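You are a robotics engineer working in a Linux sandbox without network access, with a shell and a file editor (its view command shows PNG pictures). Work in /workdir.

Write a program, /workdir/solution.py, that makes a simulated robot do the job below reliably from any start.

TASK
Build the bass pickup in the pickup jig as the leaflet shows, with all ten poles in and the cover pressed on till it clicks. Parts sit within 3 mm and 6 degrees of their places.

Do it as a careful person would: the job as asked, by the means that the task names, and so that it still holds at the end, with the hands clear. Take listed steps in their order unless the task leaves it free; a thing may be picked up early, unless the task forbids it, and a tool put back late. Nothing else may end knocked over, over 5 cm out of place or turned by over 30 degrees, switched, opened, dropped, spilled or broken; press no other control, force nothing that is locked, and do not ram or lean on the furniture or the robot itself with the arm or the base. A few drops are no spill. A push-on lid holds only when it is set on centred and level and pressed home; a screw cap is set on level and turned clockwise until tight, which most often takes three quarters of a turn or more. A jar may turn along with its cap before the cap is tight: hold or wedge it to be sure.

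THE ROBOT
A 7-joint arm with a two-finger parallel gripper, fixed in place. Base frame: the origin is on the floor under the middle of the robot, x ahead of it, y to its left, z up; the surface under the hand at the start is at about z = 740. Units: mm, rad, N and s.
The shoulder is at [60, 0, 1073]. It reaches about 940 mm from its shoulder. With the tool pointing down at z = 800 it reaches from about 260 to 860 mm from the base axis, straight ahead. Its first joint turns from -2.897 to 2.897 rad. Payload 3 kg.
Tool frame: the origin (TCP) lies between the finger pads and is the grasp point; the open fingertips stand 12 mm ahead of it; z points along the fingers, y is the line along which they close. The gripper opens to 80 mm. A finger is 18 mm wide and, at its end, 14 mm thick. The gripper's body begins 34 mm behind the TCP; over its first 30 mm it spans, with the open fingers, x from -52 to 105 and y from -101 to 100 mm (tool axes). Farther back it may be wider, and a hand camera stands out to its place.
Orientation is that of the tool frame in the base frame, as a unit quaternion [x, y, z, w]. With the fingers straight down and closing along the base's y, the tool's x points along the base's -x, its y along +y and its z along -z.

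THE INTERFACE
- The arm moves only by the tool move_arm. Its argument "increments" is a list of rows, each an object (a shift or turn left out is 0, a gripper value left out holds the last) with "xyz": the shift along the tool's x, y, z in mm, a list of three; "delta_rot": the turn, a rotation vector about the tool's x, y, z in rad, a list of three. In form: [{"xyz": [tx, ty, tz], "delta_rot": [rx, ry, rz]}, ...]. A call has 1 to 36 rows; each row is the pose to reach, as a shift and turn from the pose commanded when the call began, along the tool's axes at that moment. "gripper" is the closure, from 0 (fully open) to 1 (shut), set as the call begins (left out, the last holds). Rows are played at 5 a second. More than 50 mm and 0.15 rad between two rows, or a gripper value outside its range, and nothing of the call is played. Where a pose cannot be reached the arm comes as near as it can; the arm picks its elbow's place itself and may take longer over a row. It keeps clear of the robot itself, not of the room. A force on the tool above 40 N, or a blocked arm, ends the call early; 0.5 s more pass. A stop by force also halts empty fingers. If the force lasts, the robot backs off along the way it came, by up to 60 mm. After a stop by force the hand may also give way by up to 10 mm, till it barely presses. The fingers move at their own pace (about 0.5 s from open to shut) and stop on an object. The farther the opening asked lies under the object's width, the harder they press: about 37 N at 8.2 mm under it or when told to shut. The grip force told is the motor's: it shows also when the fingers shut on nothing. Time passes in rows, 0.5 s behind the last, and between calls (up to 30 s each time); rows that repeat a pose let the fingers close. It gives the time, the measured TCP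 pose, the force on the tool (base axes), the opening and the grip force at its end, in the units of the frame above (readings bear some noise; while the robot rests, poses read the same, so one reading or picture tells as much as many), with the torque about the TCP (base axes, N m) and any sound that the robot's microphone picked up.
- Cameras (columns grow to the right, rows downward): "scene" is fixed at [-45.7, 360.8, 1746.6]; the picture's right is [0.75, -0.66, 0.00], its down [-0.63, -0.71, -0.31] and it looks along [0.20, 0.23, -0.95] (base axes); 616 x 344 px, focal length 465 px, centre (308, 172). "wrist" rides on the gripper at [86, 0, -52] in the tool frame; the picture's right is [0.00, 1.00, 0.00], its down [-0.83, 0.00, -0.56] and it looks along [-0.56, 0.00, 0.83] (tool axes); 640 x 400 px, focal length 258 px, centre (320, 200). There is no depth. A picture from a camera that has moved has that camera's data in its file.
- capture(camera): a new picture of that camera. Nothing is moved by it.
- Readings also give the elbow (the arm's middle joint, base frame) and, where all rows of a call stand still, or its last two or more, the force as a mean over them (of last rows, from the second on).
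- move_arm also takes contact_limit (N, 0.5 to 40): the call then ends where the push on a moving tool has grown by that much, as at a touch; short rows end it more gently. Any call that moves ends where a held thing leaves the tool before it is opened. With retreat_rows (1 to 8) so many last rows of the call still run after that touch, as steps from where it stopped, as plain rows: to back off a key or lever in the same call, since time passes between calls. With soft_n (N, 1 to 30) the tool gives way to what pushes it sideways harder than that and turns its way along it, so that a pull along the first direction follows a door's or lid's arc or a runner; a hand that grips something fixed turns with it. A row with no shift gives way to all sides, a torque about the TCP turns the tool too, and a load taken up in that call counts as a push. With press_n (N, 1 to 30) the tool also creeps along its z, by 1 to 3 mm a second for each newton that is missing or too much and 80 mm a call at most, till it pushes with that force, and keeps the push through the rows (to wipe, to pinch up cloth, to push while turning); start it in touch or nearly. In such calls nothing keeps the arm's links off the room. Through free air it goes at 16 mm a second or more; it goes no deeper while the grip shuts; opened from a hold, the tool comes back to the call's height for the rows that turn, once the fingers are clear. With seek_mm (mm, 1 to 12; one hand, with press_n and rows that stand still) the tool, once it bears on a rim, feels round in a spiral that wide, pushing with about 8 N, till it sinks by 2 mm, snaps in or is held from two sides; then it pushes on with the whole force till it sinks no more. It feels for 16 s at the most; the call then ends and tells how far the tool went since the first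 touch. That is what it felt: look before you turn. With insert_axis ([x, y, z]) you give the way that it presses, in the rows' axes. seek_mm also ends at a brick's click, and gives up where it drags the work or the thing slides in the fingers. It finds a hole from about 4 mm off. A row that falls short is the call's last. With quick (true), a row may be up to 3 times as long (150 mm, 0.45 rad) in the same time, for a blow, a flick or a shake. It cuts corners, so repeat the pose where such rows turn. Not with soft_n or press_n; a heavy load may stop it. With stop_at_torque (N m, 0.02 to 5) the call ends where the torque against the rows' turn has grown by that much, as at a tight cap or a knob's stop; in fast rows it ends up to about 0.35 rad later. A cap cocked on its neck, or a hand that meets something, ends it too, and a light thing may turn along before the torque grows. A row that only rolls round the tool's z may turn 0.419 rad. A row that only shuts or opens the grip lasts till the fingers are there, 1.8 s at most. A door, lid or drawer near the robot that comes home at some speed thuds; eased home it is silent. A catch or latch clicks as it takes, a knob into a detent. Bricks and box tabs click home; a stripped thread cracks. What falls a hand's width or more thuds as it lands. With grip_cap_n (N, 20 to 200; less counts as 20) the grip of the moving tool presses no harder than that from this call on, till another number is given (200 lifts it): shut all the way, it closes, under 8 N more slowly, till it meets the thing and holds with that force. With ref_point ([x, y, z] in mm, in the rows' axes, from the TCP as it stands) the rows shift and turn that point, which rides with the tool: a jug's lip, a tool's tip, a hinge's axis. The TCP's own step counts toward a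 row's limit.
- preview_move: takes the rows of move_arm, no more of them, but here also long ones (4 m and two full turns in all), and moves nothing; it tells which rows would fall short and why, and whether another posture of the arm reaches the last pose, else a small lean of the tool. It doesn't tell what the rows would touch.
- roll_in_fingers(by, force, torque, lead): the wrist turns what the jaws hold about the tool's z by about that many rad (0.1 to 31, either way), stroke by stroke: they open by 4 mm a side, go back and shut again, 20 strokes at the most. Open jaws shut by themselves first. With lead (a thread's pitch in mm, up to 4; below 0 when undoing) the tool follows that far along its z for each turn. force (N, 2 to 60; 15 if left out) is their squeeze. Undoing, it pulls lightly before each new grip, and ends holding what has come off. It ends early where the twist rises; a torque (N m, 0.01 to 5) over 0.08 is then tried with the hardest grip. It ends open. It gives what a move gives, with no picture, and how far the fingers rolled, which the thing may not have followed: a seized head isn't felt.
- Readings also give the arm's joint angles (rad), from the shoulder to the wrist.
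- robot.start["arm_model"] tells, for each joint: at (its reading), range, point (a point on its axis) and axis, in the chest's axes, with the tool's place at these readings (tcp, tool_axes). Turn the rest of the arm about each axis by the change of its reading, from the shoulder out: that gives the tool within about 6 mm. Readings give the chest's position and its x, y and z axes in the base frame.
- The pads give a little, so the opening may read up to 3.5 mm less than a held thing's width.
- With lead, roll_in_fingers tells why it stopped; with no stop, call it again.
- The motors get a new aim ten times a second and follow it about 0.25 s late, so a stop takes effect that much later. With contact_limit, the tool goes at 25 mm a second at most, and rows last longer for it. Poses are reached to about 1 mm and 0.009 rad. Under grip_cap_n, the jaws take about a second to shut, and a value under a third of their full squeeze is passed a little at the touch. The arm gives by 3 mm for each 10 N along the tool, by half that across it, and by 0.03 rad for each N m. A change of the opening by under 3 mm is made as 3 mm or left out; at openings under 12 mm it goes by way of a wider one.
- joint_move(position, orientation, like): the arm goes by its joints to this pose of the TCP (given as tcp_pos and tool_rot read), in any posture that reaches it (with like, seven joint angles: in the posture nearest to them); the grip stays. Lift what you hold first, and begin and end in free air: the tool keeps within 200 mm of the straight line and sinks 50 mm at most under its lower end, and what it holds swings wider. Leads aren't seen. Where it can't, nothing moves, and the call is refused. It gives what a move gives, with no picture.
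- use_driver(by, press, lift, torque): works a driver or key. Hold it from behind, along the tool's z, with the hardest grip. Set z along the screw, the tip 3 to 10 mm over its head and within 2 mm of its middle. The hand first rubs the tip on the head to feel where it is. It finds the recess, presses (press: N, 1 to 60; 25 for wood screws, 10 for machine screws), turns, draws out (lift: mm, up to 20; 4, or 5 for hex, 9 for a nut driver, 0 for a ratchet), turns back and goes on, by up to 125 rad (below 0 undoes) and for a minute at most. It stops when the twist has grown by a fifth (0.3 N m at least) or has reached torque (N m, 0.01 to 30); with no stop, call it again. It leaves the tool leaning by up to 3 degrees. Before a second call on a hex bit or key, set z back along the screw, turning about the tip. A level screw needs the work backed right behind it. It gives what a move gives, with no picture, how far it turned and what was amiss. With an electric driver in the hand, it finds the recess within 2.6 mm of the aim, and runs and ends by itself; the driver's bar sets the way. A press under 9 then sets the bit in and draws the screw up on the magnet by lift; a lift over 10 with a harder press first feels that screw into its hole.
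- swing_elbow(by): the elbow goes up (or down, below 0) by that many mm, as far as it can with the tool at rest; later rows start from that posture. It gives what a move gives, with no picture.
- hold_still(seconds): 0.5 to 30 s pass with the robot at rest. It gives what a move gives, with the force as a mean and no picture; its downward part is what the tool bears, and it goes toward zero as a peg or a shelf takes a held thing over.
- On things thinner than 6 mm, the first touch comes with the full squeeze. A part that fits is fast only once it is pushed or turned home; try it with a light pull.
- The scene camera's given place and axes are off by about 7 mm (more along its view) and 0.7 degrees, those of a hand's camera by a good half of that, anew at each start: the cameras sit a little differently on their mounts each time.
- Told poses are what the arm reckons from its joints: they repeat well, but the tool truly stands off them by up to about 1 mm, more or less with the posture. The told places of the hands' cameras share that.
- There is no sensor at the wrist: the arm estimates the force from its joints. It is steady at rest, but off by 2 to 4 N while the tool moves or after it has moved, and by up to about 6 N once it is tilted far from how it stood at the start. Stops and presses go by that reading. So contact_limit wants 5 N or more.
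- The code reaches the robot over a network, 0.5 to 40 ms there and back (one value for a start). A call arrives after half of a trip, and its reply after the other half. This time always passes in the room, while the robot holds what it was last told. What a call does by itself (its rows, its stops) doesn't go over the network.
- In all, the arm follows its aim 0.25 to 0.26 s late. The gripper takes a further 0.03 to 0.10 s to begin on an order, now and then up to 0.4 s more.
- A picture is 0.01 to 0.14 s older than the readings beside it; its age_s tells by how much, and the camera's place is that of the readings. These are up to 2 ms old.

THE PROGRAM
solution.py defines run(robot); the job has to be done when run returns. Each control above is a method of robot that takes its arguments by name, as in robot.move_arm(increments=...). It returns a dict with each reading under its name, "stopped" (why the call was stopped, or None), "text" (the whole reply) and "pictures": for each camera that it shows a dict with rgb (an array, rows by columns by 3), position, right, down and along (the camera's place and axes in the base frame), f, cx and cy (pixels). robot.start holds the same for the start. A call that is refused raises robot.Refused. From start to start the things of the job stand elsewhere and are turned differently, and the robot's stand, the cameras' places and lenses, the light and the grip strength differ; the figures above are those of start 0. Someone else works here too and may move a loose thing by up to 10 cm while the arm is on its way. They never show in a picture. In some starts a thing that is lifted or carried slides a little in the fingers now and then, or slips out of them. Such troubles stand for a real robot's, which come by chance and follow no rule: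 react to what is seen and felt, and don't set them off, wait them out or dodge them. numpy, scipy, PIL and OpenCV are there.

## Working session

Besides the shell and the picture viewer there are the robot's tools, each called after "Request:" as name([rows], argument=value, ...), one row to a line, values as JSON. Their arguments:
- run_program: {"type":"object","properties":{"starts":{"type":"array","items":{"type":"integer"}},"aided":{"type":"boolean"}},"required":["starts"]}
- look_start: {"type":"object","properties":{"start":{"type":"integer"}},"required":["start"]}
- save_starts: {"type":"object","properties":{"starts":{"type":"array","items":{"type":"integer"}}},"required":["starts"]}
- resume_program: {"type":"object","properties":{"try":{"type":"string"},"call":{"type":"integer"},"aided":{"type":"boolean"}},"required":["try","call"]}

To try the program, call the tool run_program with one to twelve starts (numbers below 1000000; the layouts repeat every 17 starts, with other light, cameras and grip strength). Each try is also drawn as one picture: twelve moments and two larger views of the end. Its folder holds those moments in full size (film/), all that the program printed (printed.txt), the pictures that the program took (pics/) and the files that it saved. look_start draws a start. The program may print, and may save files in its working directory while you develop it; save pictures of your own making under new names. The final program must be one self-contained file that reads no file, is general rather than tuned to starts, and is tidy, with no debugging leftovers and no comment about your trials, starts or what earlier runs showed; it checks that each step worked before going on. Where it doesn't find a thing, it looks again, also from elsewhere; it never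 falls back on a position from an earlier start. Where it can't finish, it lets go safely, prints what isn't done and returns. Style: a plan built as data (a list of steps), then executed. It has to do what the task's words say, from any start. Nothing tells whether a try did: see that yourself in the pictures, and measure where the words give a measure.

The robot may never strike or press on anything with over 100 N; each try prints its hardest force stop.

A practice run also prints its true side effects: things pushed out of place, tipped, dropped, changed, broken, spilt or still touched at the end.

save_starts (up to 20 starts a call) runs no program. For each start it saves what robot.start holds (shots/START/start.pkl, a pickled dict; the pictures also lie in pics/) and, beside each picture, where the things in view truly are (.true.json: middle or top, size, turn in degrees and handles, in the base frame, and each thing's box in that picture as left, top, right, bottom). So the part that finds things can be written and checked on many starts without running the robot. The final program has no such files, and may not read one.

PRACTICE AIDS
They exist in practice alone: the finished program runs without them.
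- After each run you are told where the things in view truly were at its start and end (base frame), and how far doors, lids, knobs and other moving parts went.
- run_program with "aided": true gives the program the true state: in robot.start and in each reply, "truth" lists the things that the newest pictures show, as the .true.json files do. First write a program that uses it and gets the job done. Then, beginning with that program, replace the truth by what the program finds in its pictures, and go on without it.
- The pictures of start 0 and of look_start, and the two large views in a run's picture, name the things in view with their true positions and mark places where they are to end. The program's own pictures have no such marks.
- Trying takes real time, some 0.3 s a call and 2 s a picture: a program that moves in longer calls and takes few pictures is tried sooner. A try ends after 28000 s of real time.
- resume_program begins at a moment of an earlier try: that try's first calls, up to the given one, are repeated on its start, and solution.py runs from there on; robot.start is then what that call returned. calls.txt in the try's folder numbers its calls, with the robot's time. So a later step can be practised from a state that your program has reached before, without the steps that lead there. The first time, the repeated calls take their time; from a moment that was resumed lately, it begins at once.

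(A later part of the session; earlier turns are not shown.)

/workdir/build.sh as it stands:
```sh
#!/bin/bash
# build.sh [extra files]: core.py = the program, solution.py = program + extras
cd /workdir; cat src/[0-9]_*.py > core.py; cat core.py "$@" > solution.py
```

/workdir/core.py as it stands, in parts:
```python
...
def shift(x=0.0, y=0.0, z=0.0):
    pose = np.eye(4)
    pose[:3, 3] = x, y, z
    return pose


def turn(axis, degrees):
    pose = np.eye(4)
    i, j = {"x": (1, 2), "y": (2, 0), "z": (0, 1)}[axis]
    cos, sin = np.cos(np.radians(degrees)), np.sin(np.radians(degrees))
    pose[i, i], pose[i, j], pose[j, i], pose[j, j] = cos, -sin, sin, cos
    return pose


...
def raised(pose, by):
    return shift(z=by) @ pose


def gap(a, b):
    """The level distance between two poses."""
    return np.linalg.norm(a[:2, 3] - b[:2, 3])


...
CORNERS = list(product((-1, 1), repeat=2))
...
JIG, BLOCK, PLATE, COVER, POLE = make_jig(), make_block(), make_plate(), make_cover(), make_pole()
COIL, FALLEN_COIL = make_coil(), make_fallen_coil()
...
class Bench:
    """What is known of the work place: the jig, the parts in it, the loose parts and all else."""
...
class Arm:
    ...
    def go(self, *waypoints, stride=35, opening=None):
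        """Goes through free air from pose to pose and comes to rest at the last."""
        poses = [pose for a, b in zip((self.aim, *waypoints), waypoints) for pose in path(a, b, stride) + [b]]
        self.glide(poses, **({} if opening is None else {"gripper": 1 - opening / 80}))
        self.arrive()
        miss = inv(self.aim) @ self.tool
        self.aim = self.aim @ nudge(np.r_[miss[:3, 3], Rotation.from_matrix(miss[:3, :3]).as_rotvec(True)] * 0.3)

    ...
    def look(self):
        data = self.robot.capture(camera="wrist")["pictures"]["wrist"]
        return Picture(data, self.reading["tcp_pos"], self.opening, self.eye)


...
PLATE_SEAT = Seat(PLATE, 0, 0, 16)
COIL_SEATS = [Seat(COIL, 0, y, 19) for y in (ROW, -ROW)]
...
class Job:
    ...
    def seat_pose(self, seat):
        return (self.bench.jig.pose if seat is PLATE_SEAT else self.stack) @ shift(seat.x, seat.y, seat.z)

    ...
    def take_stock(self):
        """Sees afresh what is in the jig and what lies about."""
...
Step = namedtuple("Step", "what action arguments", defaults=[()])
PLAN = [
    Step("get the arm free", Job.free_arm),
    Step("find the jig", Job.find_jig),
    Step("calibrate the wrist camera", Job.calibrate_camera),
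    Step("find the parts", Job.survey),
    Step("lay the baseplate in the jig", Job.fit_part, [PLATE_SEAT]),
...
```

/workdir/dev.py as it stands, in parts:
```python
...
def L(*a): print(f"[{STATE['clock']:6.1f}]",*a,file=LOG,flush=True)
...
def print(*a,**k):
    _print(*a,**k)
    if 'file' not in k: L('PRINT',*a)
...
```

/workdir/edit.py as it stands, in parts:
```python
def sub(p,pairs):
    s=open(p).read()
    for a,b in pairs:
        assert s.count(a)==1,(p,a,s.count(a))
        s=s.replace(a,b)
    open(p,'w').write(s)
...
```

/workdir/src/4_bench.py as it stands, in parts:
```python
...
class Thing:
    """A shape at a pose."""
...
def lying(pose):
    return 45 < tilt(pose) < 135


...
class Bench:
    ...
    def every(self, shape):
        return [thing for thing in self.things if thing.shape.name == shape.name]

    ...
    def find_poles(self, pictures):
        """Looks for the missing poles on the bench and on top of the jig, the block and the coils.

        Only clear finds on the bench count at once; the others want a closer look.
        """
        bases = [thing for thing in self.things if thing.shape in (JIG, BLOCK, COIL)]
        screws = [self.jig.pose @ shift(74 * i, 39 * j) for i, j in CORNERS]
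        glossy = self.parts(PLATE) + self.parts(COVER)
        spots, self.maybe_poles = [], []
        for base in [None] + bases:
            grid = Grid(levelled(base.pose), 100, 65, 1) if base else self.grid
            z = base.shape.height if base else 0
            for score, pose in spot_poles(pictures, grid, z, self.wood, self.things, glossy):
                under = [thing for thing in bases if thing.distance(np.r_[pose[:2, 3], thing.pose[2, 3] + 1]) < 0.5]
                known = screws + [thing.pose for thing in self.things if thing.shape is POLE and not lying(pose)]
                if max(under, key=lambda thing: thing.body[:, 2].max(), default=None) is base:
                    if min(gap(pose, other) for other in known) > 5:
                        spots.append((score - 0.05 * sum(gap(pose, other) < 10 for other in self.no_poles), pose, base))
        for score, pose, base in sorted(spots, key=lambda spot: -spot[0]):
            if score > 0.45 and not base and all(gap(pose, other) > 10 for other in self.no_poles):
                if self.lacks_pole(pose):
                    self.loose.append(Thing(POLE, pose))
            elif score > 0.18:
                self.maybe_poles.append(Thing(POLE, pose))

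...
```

View /workdir/runs/055_start181/film.png

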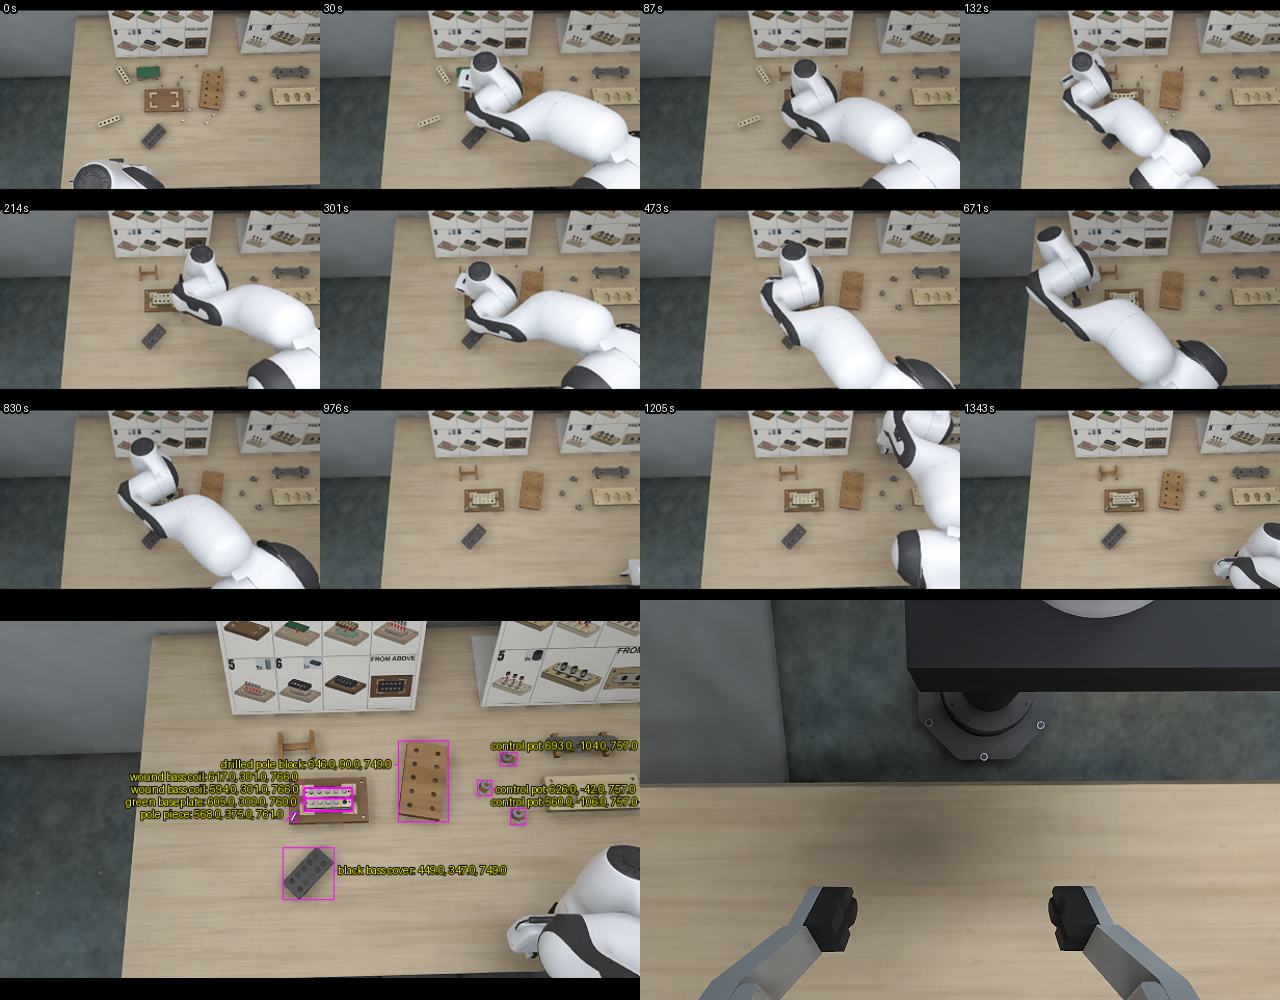

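```bash
cd /workdir && python3 - <<'EOF'
from edit import sub
sub('src/4_bench.py',[('''        screws = [self.jig.pose @ shift(74 * i, 39 * j) for i, j in CORNERS]
''','''        discs = [self.jig.pose @ shift(74 * i, 39 * j) for i, j in CORNERS] + [pole.pose for pole in self.every(POLE)]
'''),
('''                known = screws + [thing.pose for thing in self.things if thing.shape is POLE and not lying(pose)]
''',''),
('''                    if min(gap(pose, other) for other in known) > 5:
''','''                    if lying(pose) or min(gap(pose, other) for other in discs) > 5:
'''),
('''        Only clear finds on the bench count at once; the others want a closer look.
''','''        The jig's screws and the poles that are in look like standing ones. Only clear finds on the
        bench count at once; the others want a closer look.
''')])
EOF
cat > resume2.py <<'EOF'


# ======== development only: begin with plate and coils in
def _stock(job):
    job.bench.built[PLATE_SEAT]=Thing(PLATE,job.seat_pose(PLATE_SEAT))
    for s in COIL_SEATS: job.bench.built[s]=Thing(COIL,job.seat_pose(s))
    job.take_stock()
    L('maybe',[(p.pose[:3,3].round().tolist(),lying(p.pose)) for p in job.bench.maybe_poles])
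PLAN[3]=Step('stock',_stock)
PLAN[0]=Step('up',lambda job:job.arm.go(raised(job.arm.aim,100)))
EOF
./build.sh dev.py resume2.py; python3 -c "import core"
```

```text
(no output)
```

Request:
resume_program(try="055_start181", call=267)

```text
start 181: the program ran to its end; ended at 816 s after 295 calls; force stops 0; side effects: none; picture: runs/056_start181/film.png
truly, at the start (base frame, mm): green baseplate middle [737.0, 367.0, 758.0], turned -87.0 degrees; wound bass coil middle [727.0, 478.0, 747.0], turned 31.0 degrees; wound bass coil middle [518.0, 536.0, 747.0], turned -71.0 degrees; pole piece middle [532.0, 94.0, 750.0], turned 58.0 degrees; pole piece middle [556.0, 195.0, 750.0], turned -163.0 degrees; pole piece middle [499.0, 126.0, 750.0], turned -94.0 degrees; pole piece middle [681.0, 235.0, 745.0], turned 81.0 degrees; pole piece middle [676.0, 307.0, 750.0], turned 74.0 degrees; pole piece middle [748.0, 35.0, 745.0], turned 73.0 degrees; pole piece middle [512.0, 223.0, 750.0], turned 38.0 degrees; black bass cover middle [449.0, 347.0, 749.0], turned -45.0 degrees
truly, at the end (base frame, mm): green baseplate middle [605.0, 300.0, 760.0], turned -90.0 degrees; wound bass coil middle [594.0, 301.0, 766.0], turned 90.0 degrees; wound bass coil middle [617.0, 301.0, 766.0], turned -90.0 degrees; pole piece middle [617.0, 301.0, 769.0], turned 13.0 degrees; pole piece middle [593.0, 318.0, 769.0], turned 58.0 degrees; pole piece middle [594.0, 300.0, 769.0], turned 77.0 degrees; pole piece middle [618.0, 318.0, 769.0], turned -134.0 degrees; pole piece middle [594.0, 336.0, 769.0], turned -35.0 degrees; pole piece middle [617.0, 266.0, 769.0], turned 128.0 degrees; pole piece middle [594.0, 283.0, 769.0], turned -47.0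 degrees; pole piece middle [618.0, 335.0, 769.0], turned 74.0 degrees; pole piece middle [568.0, 375.0, 761.0], turned -119.0 degrees; pole piece middle [617.0, 283.0, 769.0], turned 37.0 degrees; black bass cover middle [449.0, 347.0, 749.0], turned -45.0 degrees; drilled pole block middle [646.0, 90.0, 749.0], turned -101.0 degrees; control pot middle [626.0, -42.0, 757.0], turned -125.0 degrees
find the jig: the jig is nowhere to be seen
find the jig: the jig is nowhere to be seen
find the jig: the jig is nowhere to be seen
find the jig: the jig is nowhere to be seen
find the jig: the jig is nowhere to be seen
find the jig: the jig is nowhere to be seen
find the jig: the jig is nowhere to be seen
find the jig: the jig is nowhere to be seen
Not done: find the jig; calibrate the wrist camera; stock; lay the baseplate in the jig; set coil 1 on its pins; set coil 2 on its pins; put in pole 1; put in pole 2; put in pole 3; put in pole 4; put in pole 5; put in pole 6; put in pole 7; put in pole 8; put in pole 9; put in pole 10; check the poles; set the cover on; press the cover till it clicks; check the cover and clear the hand
```

```bash
cd /workdir && ./build.sh; grep -v "STEP put in pole [1-9] " runs/056_start181/log.txt | cut -c1-230 | head -70
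```

```text
[   0.0] STEP up [ 0.6  0.5 -0.   1.9  0.   0.7 -0.9]
[ 426.7] STEP find the jig [ 0.6  0.4 -0.   1.9  0.   0.9 -0.9]
[ 432.1]    find_jig pic0 share 0.46 d(tool) [ 1.88 -3.71  1.07] rot [0.  0.5 0.7] at [652.5  81.  739.4]
[ 432.1]    find_jig pic0 share 0.30 d(tool) [-1.85  2.48  2.26] rot [0.1 0.4 1.6] at [894.8 191.6 737.3]
[ 436.3]    find_jig pic1 share 0.18 d(tool) [0.81 0.36 0.4 ] rot [ 0.1 -0.1  0.6] at [639.6 110.  739.8]
[ 436.3]    find_jig pic1 share 0.42 d(tool) [2.47 2.   0.45] rot [-0.1  0.1  1.9] at [573.3 301.8 740.2]
[ 440.0]    find_jig pic2 share 0.27 d(tool) [-1.92  0.86 -0.85] rot [-0.1  0.1 -1.4] at [  4.  885.1 740.3]
[ 440.0]    find_jig pic2 share 0.13 d(tool) [-4.57  2.37 -2.32] rot [ 0. -0.  2.] at [-171.   546.2  741.1]
[ 445.6]    find_jig pic3 share 0.09 d(tool) [-6.46  2.21  0.13] rot [-0.1 -0.2  0.1] at [-383.5  562.   738.2]
[ 445.6]    find_jig pic3 share 0.10 d(tool) [-2.42  0.52  0.21] rot [-0.   0.1  0.9] at [127.2 598.6 739.2]
[ 451.2]    find_jig pic4 share 0.23 d(tool) [-2.95  1.46 -2.02] rot [-0.  -0.   1.4] at [  1.6 886.4 741.2]
[ 451.2]    find_jig pic4 share 0.12 d(tool) [ 2.7   0.3  -0.35] rot [ 0.3 -0.1  1.9] at [-170.2  540.4  741. ]
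[ 454.8]    find_jig pic5 share 0.18 d(tool) [-0.15  2.03 -1.78] rot [-0.1 -0.2  1.1] at [639.3 112.2 741.7]
[ 454.8]    find_jig pic5 share 0.42 d(tool) [2.55 2.44 0.29] rot [-0.2 -0.   1.9] at [572.9 302.1 740.4]
[ 458.8]    find_jig pic6 share 0.52 d(tool) [-1.09 -3.74  2.82] rot [0.3 1.2 0.7] at [653.6  82.  737. ]
[ 458.8]    find_jig pic6 share 0.55 d(tool) [-4.46 -4.76 -5.7 ] rot [ 0.1 -0.9 -3.7] at [947.2 156.1 744.3]
[ 465.1]    find_jig pic7 share 0.38 d(tool) [-9.78 -2.78  0.43] rot [-0.3 -0.1  3.8] at [ 640.9 -466.8  737.1]
[ 465.1]    find_jig pic7 share 0.57 d(tool) [ 1.64  4.72 -1.47] rot [-0.4  0.  -2.9] at [647.   72.7 741.8]
[ 468.8]    find_jig pic8 share 0.28 d(tool) [-2.77  1.78 -0.64] rot [0.1 0.1 6.1] at [ 594.6 -463.4  739.9]
[ 468.8]    find_jig pic8 share 0.00 d(tool) [0. 0. 0.] rot [0. 0. 0.] at [ 293.6 -837.9  740. ]
[ 472.9]    find_jig pic9 share 0.58 d(tool) [0.07 2.61 0.66] rot [0.2 0.3 0.9] at [649.4  76.5 739.4]
[ 472.9]    find_jig pic9 share 0.23 d(tool) [ 0.61  0.39 -1.29] rot [0.2 0.3 2.7] at [ 618.5 -457.6  741.4]
[ 476.8]    find_jig pic10 share 0.54 d(tool) [-2.21  2.75 -1.47] rot [-0.   0.4  0.8] at [654.5  91.8 740.8]
[ 476.8]    find_jig pic10 share 0.39 d(tool) [ 7.92  0.63 -0.95] rot [-0.1 -0.5 -0.7] at [911.6 151.  743. ]
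[ 476.8] PRINT find the jig: the jig is nowhere to be seen
[ 485.1]    find_jig pic11 share 0.32 d(tool) [0.61 6.7  1.24] rot [ 0.  -0.5  3.4] at [ 630.2 -456.7  739. ]
[ 485.1]    find_jig pic11 share 0.16 d(tool) [ 0.73 -2.06 -0.29] rot [-0.2 -0.   0.9] at [ 566.1 -253.   740.5]
[ 491.5]    find_jig pic12 share 0.20 d(tool) [-1.26 -3.93  3.23] rot [ 0.3  0.5 -3.3] at [645.6 108.1 736.5]
[ 491.5]    find_jig pic12 share 0.44 d(tool) [2.41 2.14 0.56] rot [0.1 0.  1.8] at [573.2 301.9 740.1]
[ 495.0]    find_jig pic13 share 0.24 d(tool) [-2.48  2.05 -1.35] rot [-0.   0.1 -4.7] at [  0.9 885.9 740.7]
[ 495.0]    find_jig pic13 share 0.11 d(tool) [-0.95  2.79  1.87] rot [-0.2  0.1 -1.3] at [ 43.8 739.8 738. ]
[ 498.4]    find_jig pic14 share 0.10 d(tool) [-0.67 -2.37 -1.18] rot [0.1 0.3 0.4] at [-379.6  556.1  741. ]
[ 498.4]    find_jig pic14 share 0.11 d(tool) [-2.24 -1.75  0.09] rot [0.1 0.1 0.6] at [129.5 599.1 739.3]
[ 501.8]    find_jig pic15 share 0.21 d(tool) [ 0.11  1.61 -1.54] rot [ 0.2 -0.2 -2.1] at [  0.9 883.4 741.5]
[ 501.8]    find_jig pic15 share 0.11 d(tool) [-2.35 -1.64 -1.43] rot [ 0.  -0.  -1.2] at [ 50.5 741.2 740.8]
[ 505.3]    find_jig pic16 share 0.23 d(tool) [-1.07 -2.26  1.49] rot [ 0.3  0.6 -3.2] at [644.5 109.4 738.3]
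[ 505.3]    find_jig pic16 share 0.45 d(tool) [2.72 2.1  0.4 ] rot [ 0.2 -0.   2. ] at [573.  301.7 740.3]
[ 509.4]    find_jig pic17 share 0.47 d(tool) [ 0.22 -2.35  0.16] rot [0.  0.5 0.8] at [652.8  81.3 739.9]
[ 509.4]    find_jig pic17 share 0.58 d(tool) [-3.7  -4.96 -6.02] rot [ 0.1 -0.8 -3.8] at [946.5 155.8 744.9]
[ 513.5]    find_jig pic18 share 0.36 d(tool) [-8.13 -2.27 -1.55] rot [-0.2 -0.   3.7] at [ 640.2 -465.9  739.4]
[ 513.5]    find_jig pic18 share 0.56 d(tool) [ 3.63  3.35 -0.89] rot [-0.3  0.1  1. ] at [646.6  72.5 741.8]
[ 517.0]    find_jig pic19 share 0.27 d(tool) [-2.77  2.02  0.53] rot [0.3 0.2 6. ] at [ 594.6 -463.1  738.8]
[ 517.0]    find_jig pic19 share 0.00 d(tool) [0. 0. 0.] rot [0. 0. 0.] at [ 291.6 -835.9  740. ]
[ 520.9]    find_jig pic20 share 0.58 d(tool) [-0.55  3.3   1.4 ] rot [0.1 0.3 0.9] at [650.   76.9 738.5]
[ 520.9]    find_jig pic20 share 0.20 d(tool) [-2.32 -2.2  -0.17] rot [ 0.1 -0.2  0.1] at [ 619.9 -461.   739.6]
[ 524.9]    find_jig pic21 share 0.49 d(tool) [-2.58  2.07 -0.94] rot [-0.   0.6  0.8] at [654.9  91.2 740.2]
[ 524.9]    find_jig pic21 share 0.41 d(tool) [ 6.04 -0.86  0.5 ] rot [-0.2 -0.3 -1.2] at [913.4 150.  741.1]
[ 524.9] PRINT find the jig: the jig is nowhere to be seen
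[ 533.0]    find_jig pic22 share 0.30 d(tool) [-0.94  6.59  2.5 ] rot [ 0.1 -0.3  4.4] at [ 631.  -457.6  737.3]
[ 533.0]    find_jig pic22 share 0.17 d(tool) [-0.26 -3.49  0.17] rot [-0.3  0.   0.7] at [ 567.6 -254.5  739.8]
[ 539.3]    find_jig pic23 share 0.20 d(tool) [0.43 0.07 0.52] rot [ 0.2 -0.3  0.8] at [640.  110.  739.6]
[ 539.3]    find_jig pic23 share 0.44 d(tool) [1.12 0.7  0.39] rot [0.2 0.1 1.7] at [573.1 302.  739.9]
[ 543.0]    find_jig pic24 share 0.23 d(tool) [-1.34  0.97 -1.46] rot [ 0.2 -0.1  0.1] at [  1.8 880.7 741.1]
[ 543.0]    find_jig pic24 share 0.12 d(tool) [-0.53  2.66  0.06] rot [-0.2 -0.1  2.3] at [-172.1  539.8  739.8]
[ 546.3]    find_jig pic25 share 0.10 d(tool) [ 1.32  1.5  -1.21] rot [ 0.1 -0.   3.3] at [-378.8  553.3  741.5]
[ 546.3]    find_jig pic25 share 0.09 d(tool) [-3.32 -3.56 -0.08] rot [-0.   0.1 -0.2] at [130.9 600.6 739.2]
[ 549.6]    find_jig pic26 share 0.28 d(tool) [-2.49  2.36 -2.19] rot [ 0.1 -0.2  2.8] at [  0.6 886.2 741.5]
[ 549.6]    find_jig pic26 share 0.13 d(tool) [ 0.78  0.47 -2.09] rot [ 0.5 -0.1  5. ] at [-168.   530.7  742.2]
[ 553.3]    find_jig pic27 share 0.18 d(tool) [-0.49  0.15 -0.25] rot [ 0.2  0.  -2.6] at [642.6 110.9 740.1]
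[ 553.3]    find_jig pic27 share 0.43 d(tool) [2.38 2.14 0.59] rot [0.1 0.1 1.8] at [573.2 301.9 740.1]
[ 559.4]    find_jig pic28 share 0.47 d(tool) [-0.37 -2.4   1.  ] rot [0.1 0.8 0.7] at [653.1  81.3 738.9]
[ 559.4]    find_jig pic28 share 0.54 d(tool) [-4.98 -5.19 -5.45] rot [ 0.1 -0.9 -3.6] at [947.7 155.7 744. ]
[ 563.3]    find_jig pic29 share 0.36 d(tool) [-7.13 -1.95  0.95] rot [ 0.2  0.  -0.2] at [ 640.9 -466.8  737.2]
[ 563.3]    find_jig pic29 share 0.54 d(tool) [ 1.69  4.37 -1.32] rot [-0.3  0.1 -3. ] at [646.8  72.4 741.7]
[ 566.8]    find_jig pic30 share 0.30 d(tool) [-2.98  2.37  1.03] rot [0.4 0.1 6.2] at [ 595.  -462.9  738.2]
[ 566.8]    find_jig pic30 share 0.00 d(tool) [0. 0. 0.] rot [0. 0. 0.] at [ 291.6 -835.9  740. ]
[ 570.6]    find_jig pic31 share 0.57 d(tool) [-0.46  2.62  0.45] rot [0.3 0.2 0.9] at [649.9  76.2 739.4]
[ 570.6]    find_jig pic31 share 0.17 d(tool) [ 1.73  0.15 -0.36] rot [-0.2  0.   1.5] at [ 617.2 -457.3  740.8]
[ 574.7]    find_jig pic32 share 0.47 d(tool) [-2.53  2.54 -1.6 ] rot [0.  0.5 0.7] at [654.9  91.7 740.9]
[ 574.7]    find_jig pic32 share 0.42 d(tool) [ 7.27  0.26 -1.08] rot [-0.1 -0.5 -0.9] at [912.3 150.8 742.9]
```

```bash
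cd /workdir && python3 - <<'EOF'
import glob,re
import numpy as np
T=[];F=[]
for f in sorted(glob.glob('runs/0[2-5]*/log.txt')):
    if '056_' in f: continue
    t=open(f).read()
    s=[float(x) for x in re.findall(r'find_jig pic\d+ share ([\d.]+)',t)]
    if s and s[-1]>.6: T.append(s[-1]); F+=[x for x in s[:-1]]
print(len(T),np.sort(T)[:12],np.median(T)); print(len(F),np.sort(F)[::-1][:12])
EOF
cat >> resume2.py <<'EOF'
def _jig(job):
    job.bench=Bench(shift(605,300,740)@turn('z',-90))
PLAN[1]=Step('jig',_jig)
ATTEMPTS=4
EOF
./build.sh dev.py resume2.py
```

```text
102 [0.82 0.84 0.84 0.85 0.86 0.87 0.89 0.89 0.89 0.89 0.9  0.9 ] 0.98
3 [0.54 0.48 0.34]
```

Request:
resume_program(try="055_start181", call=267)

```text
start 181: the program ran to its end; ended at 603 s after 107 calls; force stops 0; side effects: none; picture: runs/057_start181/film.png
truly, at the start (base frame, mm): green baseplate middle [737.0, 367.0, 758.0], turned -87.0 degrees; wound bass coil middle [727.0, 478.0, 747.0], turned 31.0 degrees; wound bass coil middle [518.0, 536.0, 747.0], turned -71.0 degrees; pole piece middle [532.0, 94.0, 750.0], turned 58.0 degrees; pole piece middle [556.0, 195.0, 750.0], turned -163.0 degrees; pole piece middle [499.0, 126.0, 750.0], turned -94.0 degrees; pole piece middle [681.0, 235.0, 745.0], turned 81.0 degrees; pole piece middle [676.0, 307.0, 750.0], turned 74.0 degrees; pole piece middle [748.0, 35.0, 745.0], turned 73.0 degrees; pole piece middle [512.0, 223.0, 750.0], turned 38.0 degrees; black bass cover middle [449.0, 347.0, 749.0], turned -45.0 degrees
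truly, at the end (base frame, mm): green baseplate middle [605.0, 300.0, 760.0], turned -90.0 degrees; wound bass coil middle [593.0, 300.0, 766.0], turned 90.0 degrees; wound bass coil middle [616.0, 300.0, 766.0], turned -90.0 degrees; pole piece middle [617.0, 300.0, 769.0], turned 13.0 degrees; pole piece middle [593.0, 318.0, 769.0], turned 58.0 degrees; pole piece middle [593.0, 300.0, 769.0], turned 77.0 degrees; pole piece middle [617.0, 318.0, 769.0], turned -134.0 degrees; pole piece middle [593.0, 336.0, 769.0], turned -35.0 degrees; pole piece middle [616.0, 266.0, 769.0], turned 127.0 degrees; pole piece middle [593.0, 283.0, 769.0], turned -46.0 degrees; pole piece middle [617.0, 335.0, 769.0], turned 74.0 degrees; pole piece middle [593.0, 265.0, 769.0], turned 28.0 degrees; pole piece middle [616.0, 283.0, 769.0], turned 37.0 degrees; black bass cover middle [605.0, 300.0, 768.0], turned 90.0 degrees; baseplate rest middle [737.0, 367.0, 747.0], turned -87.0 degrees; drilled pole block middle [646.0, 90.0, 749.0], turned -101.0 degrees
The pickup is built and its cover has clicked.
```

```bash
cd /workdir && ./build.sh; grep -v "STEP put in pole [1-9] " runs/057_start181/log.txt | cut -c1-200 | head -50
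```

```text
[   0.0] STEP up [ 0.6  0.5 -0.   1.9  0.   0.7 -0.9]
[ 426.7] STEP jig [ 0.6  0.4 -0.   1.9  0.   0.9 -0.9]
[ 426.7]   jig [605. 300. 740.] 3.508354649267438e-15
[ 426.7] STEP calibrate the wrist camera [ 0.6  0.4 -0.   1.9  0.   0.9 -0.9]
[ 450.8]   jig [604.8  299.76 739.5 ] -0.08978951678483667
[ 450.8] STEP stock [ 0.2  0.5  0.3  2.  -0.2  0.7 -2.3]
[ 461.5]    look_at_holes pic6 share 0.76 d(tool) [0.07 0.62 0.03] rot [ 0.  0. -0.] at [604.7 300.4 739.5]
[ 461.5]   poles xxxxxxxxx.
[ 482.7]   choose look at the pole: cost 7.5 [614.8 374.7 826.5] yaw-0 p-25.0 r0.0 open 80 makeshift False swing 0 strain 0.0
[ 493.4]    look_again pic16 share 0.92 d(tool) [ 0.5  -0.15  0.23] at [567.4 374.7 760.2] tilt 90
[ 493.4]   survey [('pole ', 645, 89, 739), ('cover', 449, 346, 739), ('poleL', 567, 375, 760)]
[ 493.4] maybe [([567.0, 375.0, 760.0], np.True_), ([602.0, 271.0, 783.0], np.False_), ([603.0, 330.0, 783.0], np.False_), ([585.0, 330.0, 783.0], np.False_), ([584.0, 300.0, 783.0], np.False_), ([585
[ 493.4] STEP lay the baseplate in the jig [ 0.7  0.9 -0.2  1.3  0.4  1.4  0.4]
[ 493.4] STEP set coil 1 on its pins [ 0.7  0.9 -0.2  1.3  0.4  1.4  0.4]
[ 493.4] STEP set coil 2 on its pins [ 0.7  0.9 -0.2  1.3  0.4  1.4  0.4]
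[ 493.4] STEP put in pole 10 [ 0.7  0.9 -0.2  1.3  0.4  1.4  0.4]
[ 493.4]   choose look at the pole: cost 7.5 [614.2 374.6 826.5] yaw-0 p-25.0 r0.0 open 80 makeshift False swing 0 strain 0.0
[ 497.0]    look_again pic17 share 0.97 d(tool) [ 0.02 -0.17  0.01] at [567.4 374.5 760.2] tilt 90
[ 497.0]   choose take the pole: cost 4.9 [562.1 377.5 772.8] yaw-31 p28.0 r-4.4 open 22 makeshift True swing -90 strain 0.0
[ 505.5]    lower -> short 0.0 miss(tool) [-0.14  0.14  0.51] at [562.5 377.4 772.4] yaw-31 p28.3 r-4.7 Fz 0.8
[ 507.4]    grip: [562.5 377.3 772.5] yaw-31 p28.2 r-4.6 w8.0 F[0.8 2.8 0.7]  []
[ 508.7]   choose stand the pole up: cost 2.0 [585.1 386.5 772.5] yaw104 p-57.0 r-2.3 open 22 makeshift False swing 0 strain 0.0
[ 518.2]    lower -> short 2.5 miss(tool) [ 2.06 -0.26 -1.45] at [585.2 386.6 773.5] yaw104 p-57.1 r-2.1 Fz 7.6
[ 521.6]   choose take the pole: cost 0.0 [586.9 375.8 780.3] yaw102 p0.0 r0.0 open 20 makeshift False swing 0 strain 0.0
[ 524.9]    look_again pic18 share 0.96 d(tool) [-0.19 -1.89 -0.  ] at [588.7 376.4 765.5] tilt 0
[ 529.0]    lower -> short 0.0 miss(tool) [ 0.17 -0.03 -0.3 ] at [588.8 376.2 780.6] yaw102 p-0.2 r0.0 Fz 1.4
[ 531.0]    grip: [588.9 376.2 780.6] yaw102 p-0.2 r0.0 w8.4 F[0.  0.4 1.5]  []
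[ 531.0]    sight_in_hand pic19 share 0.72 d(tool) [-0.02 -0.02 -0.36] rot [ 0.3 -0.  -0. ] at [588.9 376.4 765.9]
[ 532.3]   choose fit the pole: cost 0.8 [593.6 265.2 783.6] yaw132 p0.0 r-0.0 open 15 makeshift False swing 0 strain 0.0
[ 535.0]    sight_in_hand pic20 share 0.81 d(tool) [-0.03  0.12 -0.07] rot [ 0.1  0.3 -0. ] at [593.7 265.3 798.1]
[ 535.0]    follow_slide grip [-0.23  0.   15.1 ] 
[ 535.0]    look_at_holes pic20 share 0.98 d(tool) [-1.01 -0.41  0.01] rot [0.  0.  0.1] at [604.4 300.8 739.5]
[ 535.0]   lined up [593.4 265.6 783.6] yaw132 p0.0 r-0.0 drop 3.0 grip [-0.23  0.   15.1 ]
[ 538.1]    lower -> short 0.0 miss(tool) [-0.01  0.33  0.4 ] at [593.1 265.4 787.7] yaw132 p0.3 r-0.1 Fz -0.6
[ 540.9] STEP check the poles [ 0.4  0.5  0.1  2.  -0.1  0.6 -1.8]
[ 549.6]    look_at_holes pic22 share 0.82 d(tool) [0.38 0.75 0.18] rot [ 0.   0.  -0.2] at [604.4 300.5 739.5]
[ 549.6]   poles xxxxxxxxxx
[ 549.6] STEP set the cover on [ 0.8  0.6 -0.3  1.9  0.2  0.6  0.3]
[ 549.6]   choose take the cover: cost 0.1 [449.3 346.4 758.8] yaw-45 p0.0 r0.0 open 64 makeshift False swing 0 strain 0.0
[ 553.2]    look_again pic24 share 1.00 d(tool) [-0.5  -0.14  0.81] at [449.5 345.9 738.7] tilt 0
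[ 557.3]    lower -> short 0.0 miss(tool) [-0.05 -0.4   0.09] at [449.3 345.6 757.9] yaw-45 p0.2 r0.1 Fz 1.1
[ 559.2]    grip: [449.4 345.8 757.9] yaw-45 p0.2 r0.1 w49.0 F[-1.9  0.7  1.3]  []
[ 559.2]    sight_in_hand pic25 share 1.00 d(tool) [ 0.16 -0.12 -0.25] rot [ 0.  -0.2 -0. ] at [449.2 345.8 738.9]
[ 560.5]   choose fit the cover: cost 0.5 [604.4 300.6 778.2] yaw90 p0.0 r-0.0 open 56 makeshift False swing 0 strain 0.0
[ 566.0]    sight_in_hand pic26 share 0.94 d(tool) [-0.09  0.01  0.08] rot [ 0.1 -0.   0. ] at [604.8 300.1 789.1]
[ 566.0]    follow_slide grip [ 0.05  0.   19.21] 
[ 566.0]   lined up [604.4 300.6 778.2] yaw90 p0.0 r-0.0 drop 0.0 grip [ 0.05  0.   19.21]
[ 570.2]    <genexpr>: [605.  300.1 778.3] yaw90 p0.1 r0.1 w49.0 F[-1.1  0.3  1.6] stopped in row 17: the force on the tool changed by as much  []
[ 570.2]    lower -> short 2.1 miss(tool) [ 0.46 -0.62 -2.09] at [605.  300.1 778.3] yaw90 p0.1 r0.1 Fz 1.6
[ 580.0]    confirm_part pic27 share 0.91 d(tool) [ 0.73  0.01 -0.99] rot [ 0.3 -1.2 -0.8] at [604.6 299.8 760.2]
```

```bash
cd /workdir && ls && cat build.sh && grep -n "share" src/*.py && wc -l src/*.py solution.py
```

```text
ba1.py
ba2.py
ba3.py
ba4.py
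build.sh
cam.py
core.py
data.py
dev.py
edit.py
exp_collect.py
exp_rel.py
exp_tw.py
faults.py
final_041.py
final_045.py
final_048.py
final_055.py
leaf.py
lg.sh
lib0.py
meas.py
mont.py
montage.py
ov.py
pics
resume.py
resume2.py
runs
shots
sm.py
solution.py
src
src_016
src_021
src_027
src_040
src_044
src_047
start0
t10.py
t11.py
t12.py
t13.py
t14.py
t15.py
t16.py
t17.py
t18.py
t19.py
t2.py
t20.py
t21.py
t22.py
t23.py
t24.py
t25.py
t26.py
t27.py
t28.py
t3.py
t4.py
t5.py
t6.py
t7.py
t8.py
t9.py
t_ag2.py
t_again.py
t_cal.py
t_cal2.py
t_dim.py
t_plan.py
t_scene.py
t_sv.py
tmp
#!/bin/bash
# build.sh [extra files]: core.py = the program, solution.py = program + extras
cd /workdir; cat src/[0-9]_*.py > core.py; cat core.py "$@" > solution.py
src/3_vision.py:173:    camera). Gives the changes and, for each sight, the share and count of shown points that fit.
src/3_vision.py:197:def by_share(measured):
src/3_vision.py:202:    """A thing's pose near a guess, and the share of its shown outline that bears it out.
src/3_vision.py:215:    return guess @ nudge(change), sum(share * count for share, count in quality) / max(shown, 16)
src/4_bench.py:89:    if min(share for share, _ in quality) < 0.55:
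src/4_bench.py:150:            for pose, share in sorted(found, key=by_share, reverse=True):
src/4_bench.py:153:                sure = share > 0.75 if shape is FALLEN_COIL else share > 0.65 and self.has_colour(shape, pose, pictures)
src/7_job.py:23:    """The steps of the job and what they share: the arm, the bench and the thing in the hand.
src/7_job.py:93:                pose, share = measure(JIG.outlines, guess, [picture], (10, 10, 5, 1, 1, 5))
src/7_job.py:94:                if share > 0.6:
src/7_job.py:134:    def look_again(self, thing, picture, least_share=0.55):
src/7_job.py:145:        pose, share = max((measure(outlines, start, [picture], spread, radii=radii) for start in starts), key=by_share)
src/7_job.py:146:        if share < least_share:
src/7_job.py:173:        return inv(picture.tool) @ max(tries, key=by_share)[0]
src/7_job.py:190:        pose, share = measure(outlines, self.bench.jig.pose, pictures, (1.5, 1.5, 0, 0, 0, 1), hidden)
src/7_job.py:191:        if share < 0.45:
src/7_job.py:209:        shares = {excess: measure(stub(excess), pose, [picture], (1, 1, 0, 0, 0, 0), radii=(4, 3, 2, 2))[1]
src/7_job.py:211:        excess = max(shares, key=shares.get)
src/7_job.py:212:        return excess if shares[excess] > 0.6 and not self.hole_is_empty(seat, picture) else None
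src/7_job.py:228:        pose, share = measure(seat.shape.outlines, wanted, pictures, (2, 2, 3, 2, 2, 2))
src/7_job.py:230:        if share < 0.6 or displacement(seat.shape, wanted, pose) > 3.5 or not coloured:
   103 src/1_geometry.py
   128 src/2_shapes.py
   217 src/3_vision.py
   227 src/4_bench.py
   185 src/5_arm.py
   116 src/6_plan.py
   589 src/7_job.py
  1565 solution.py
  3130 total
```

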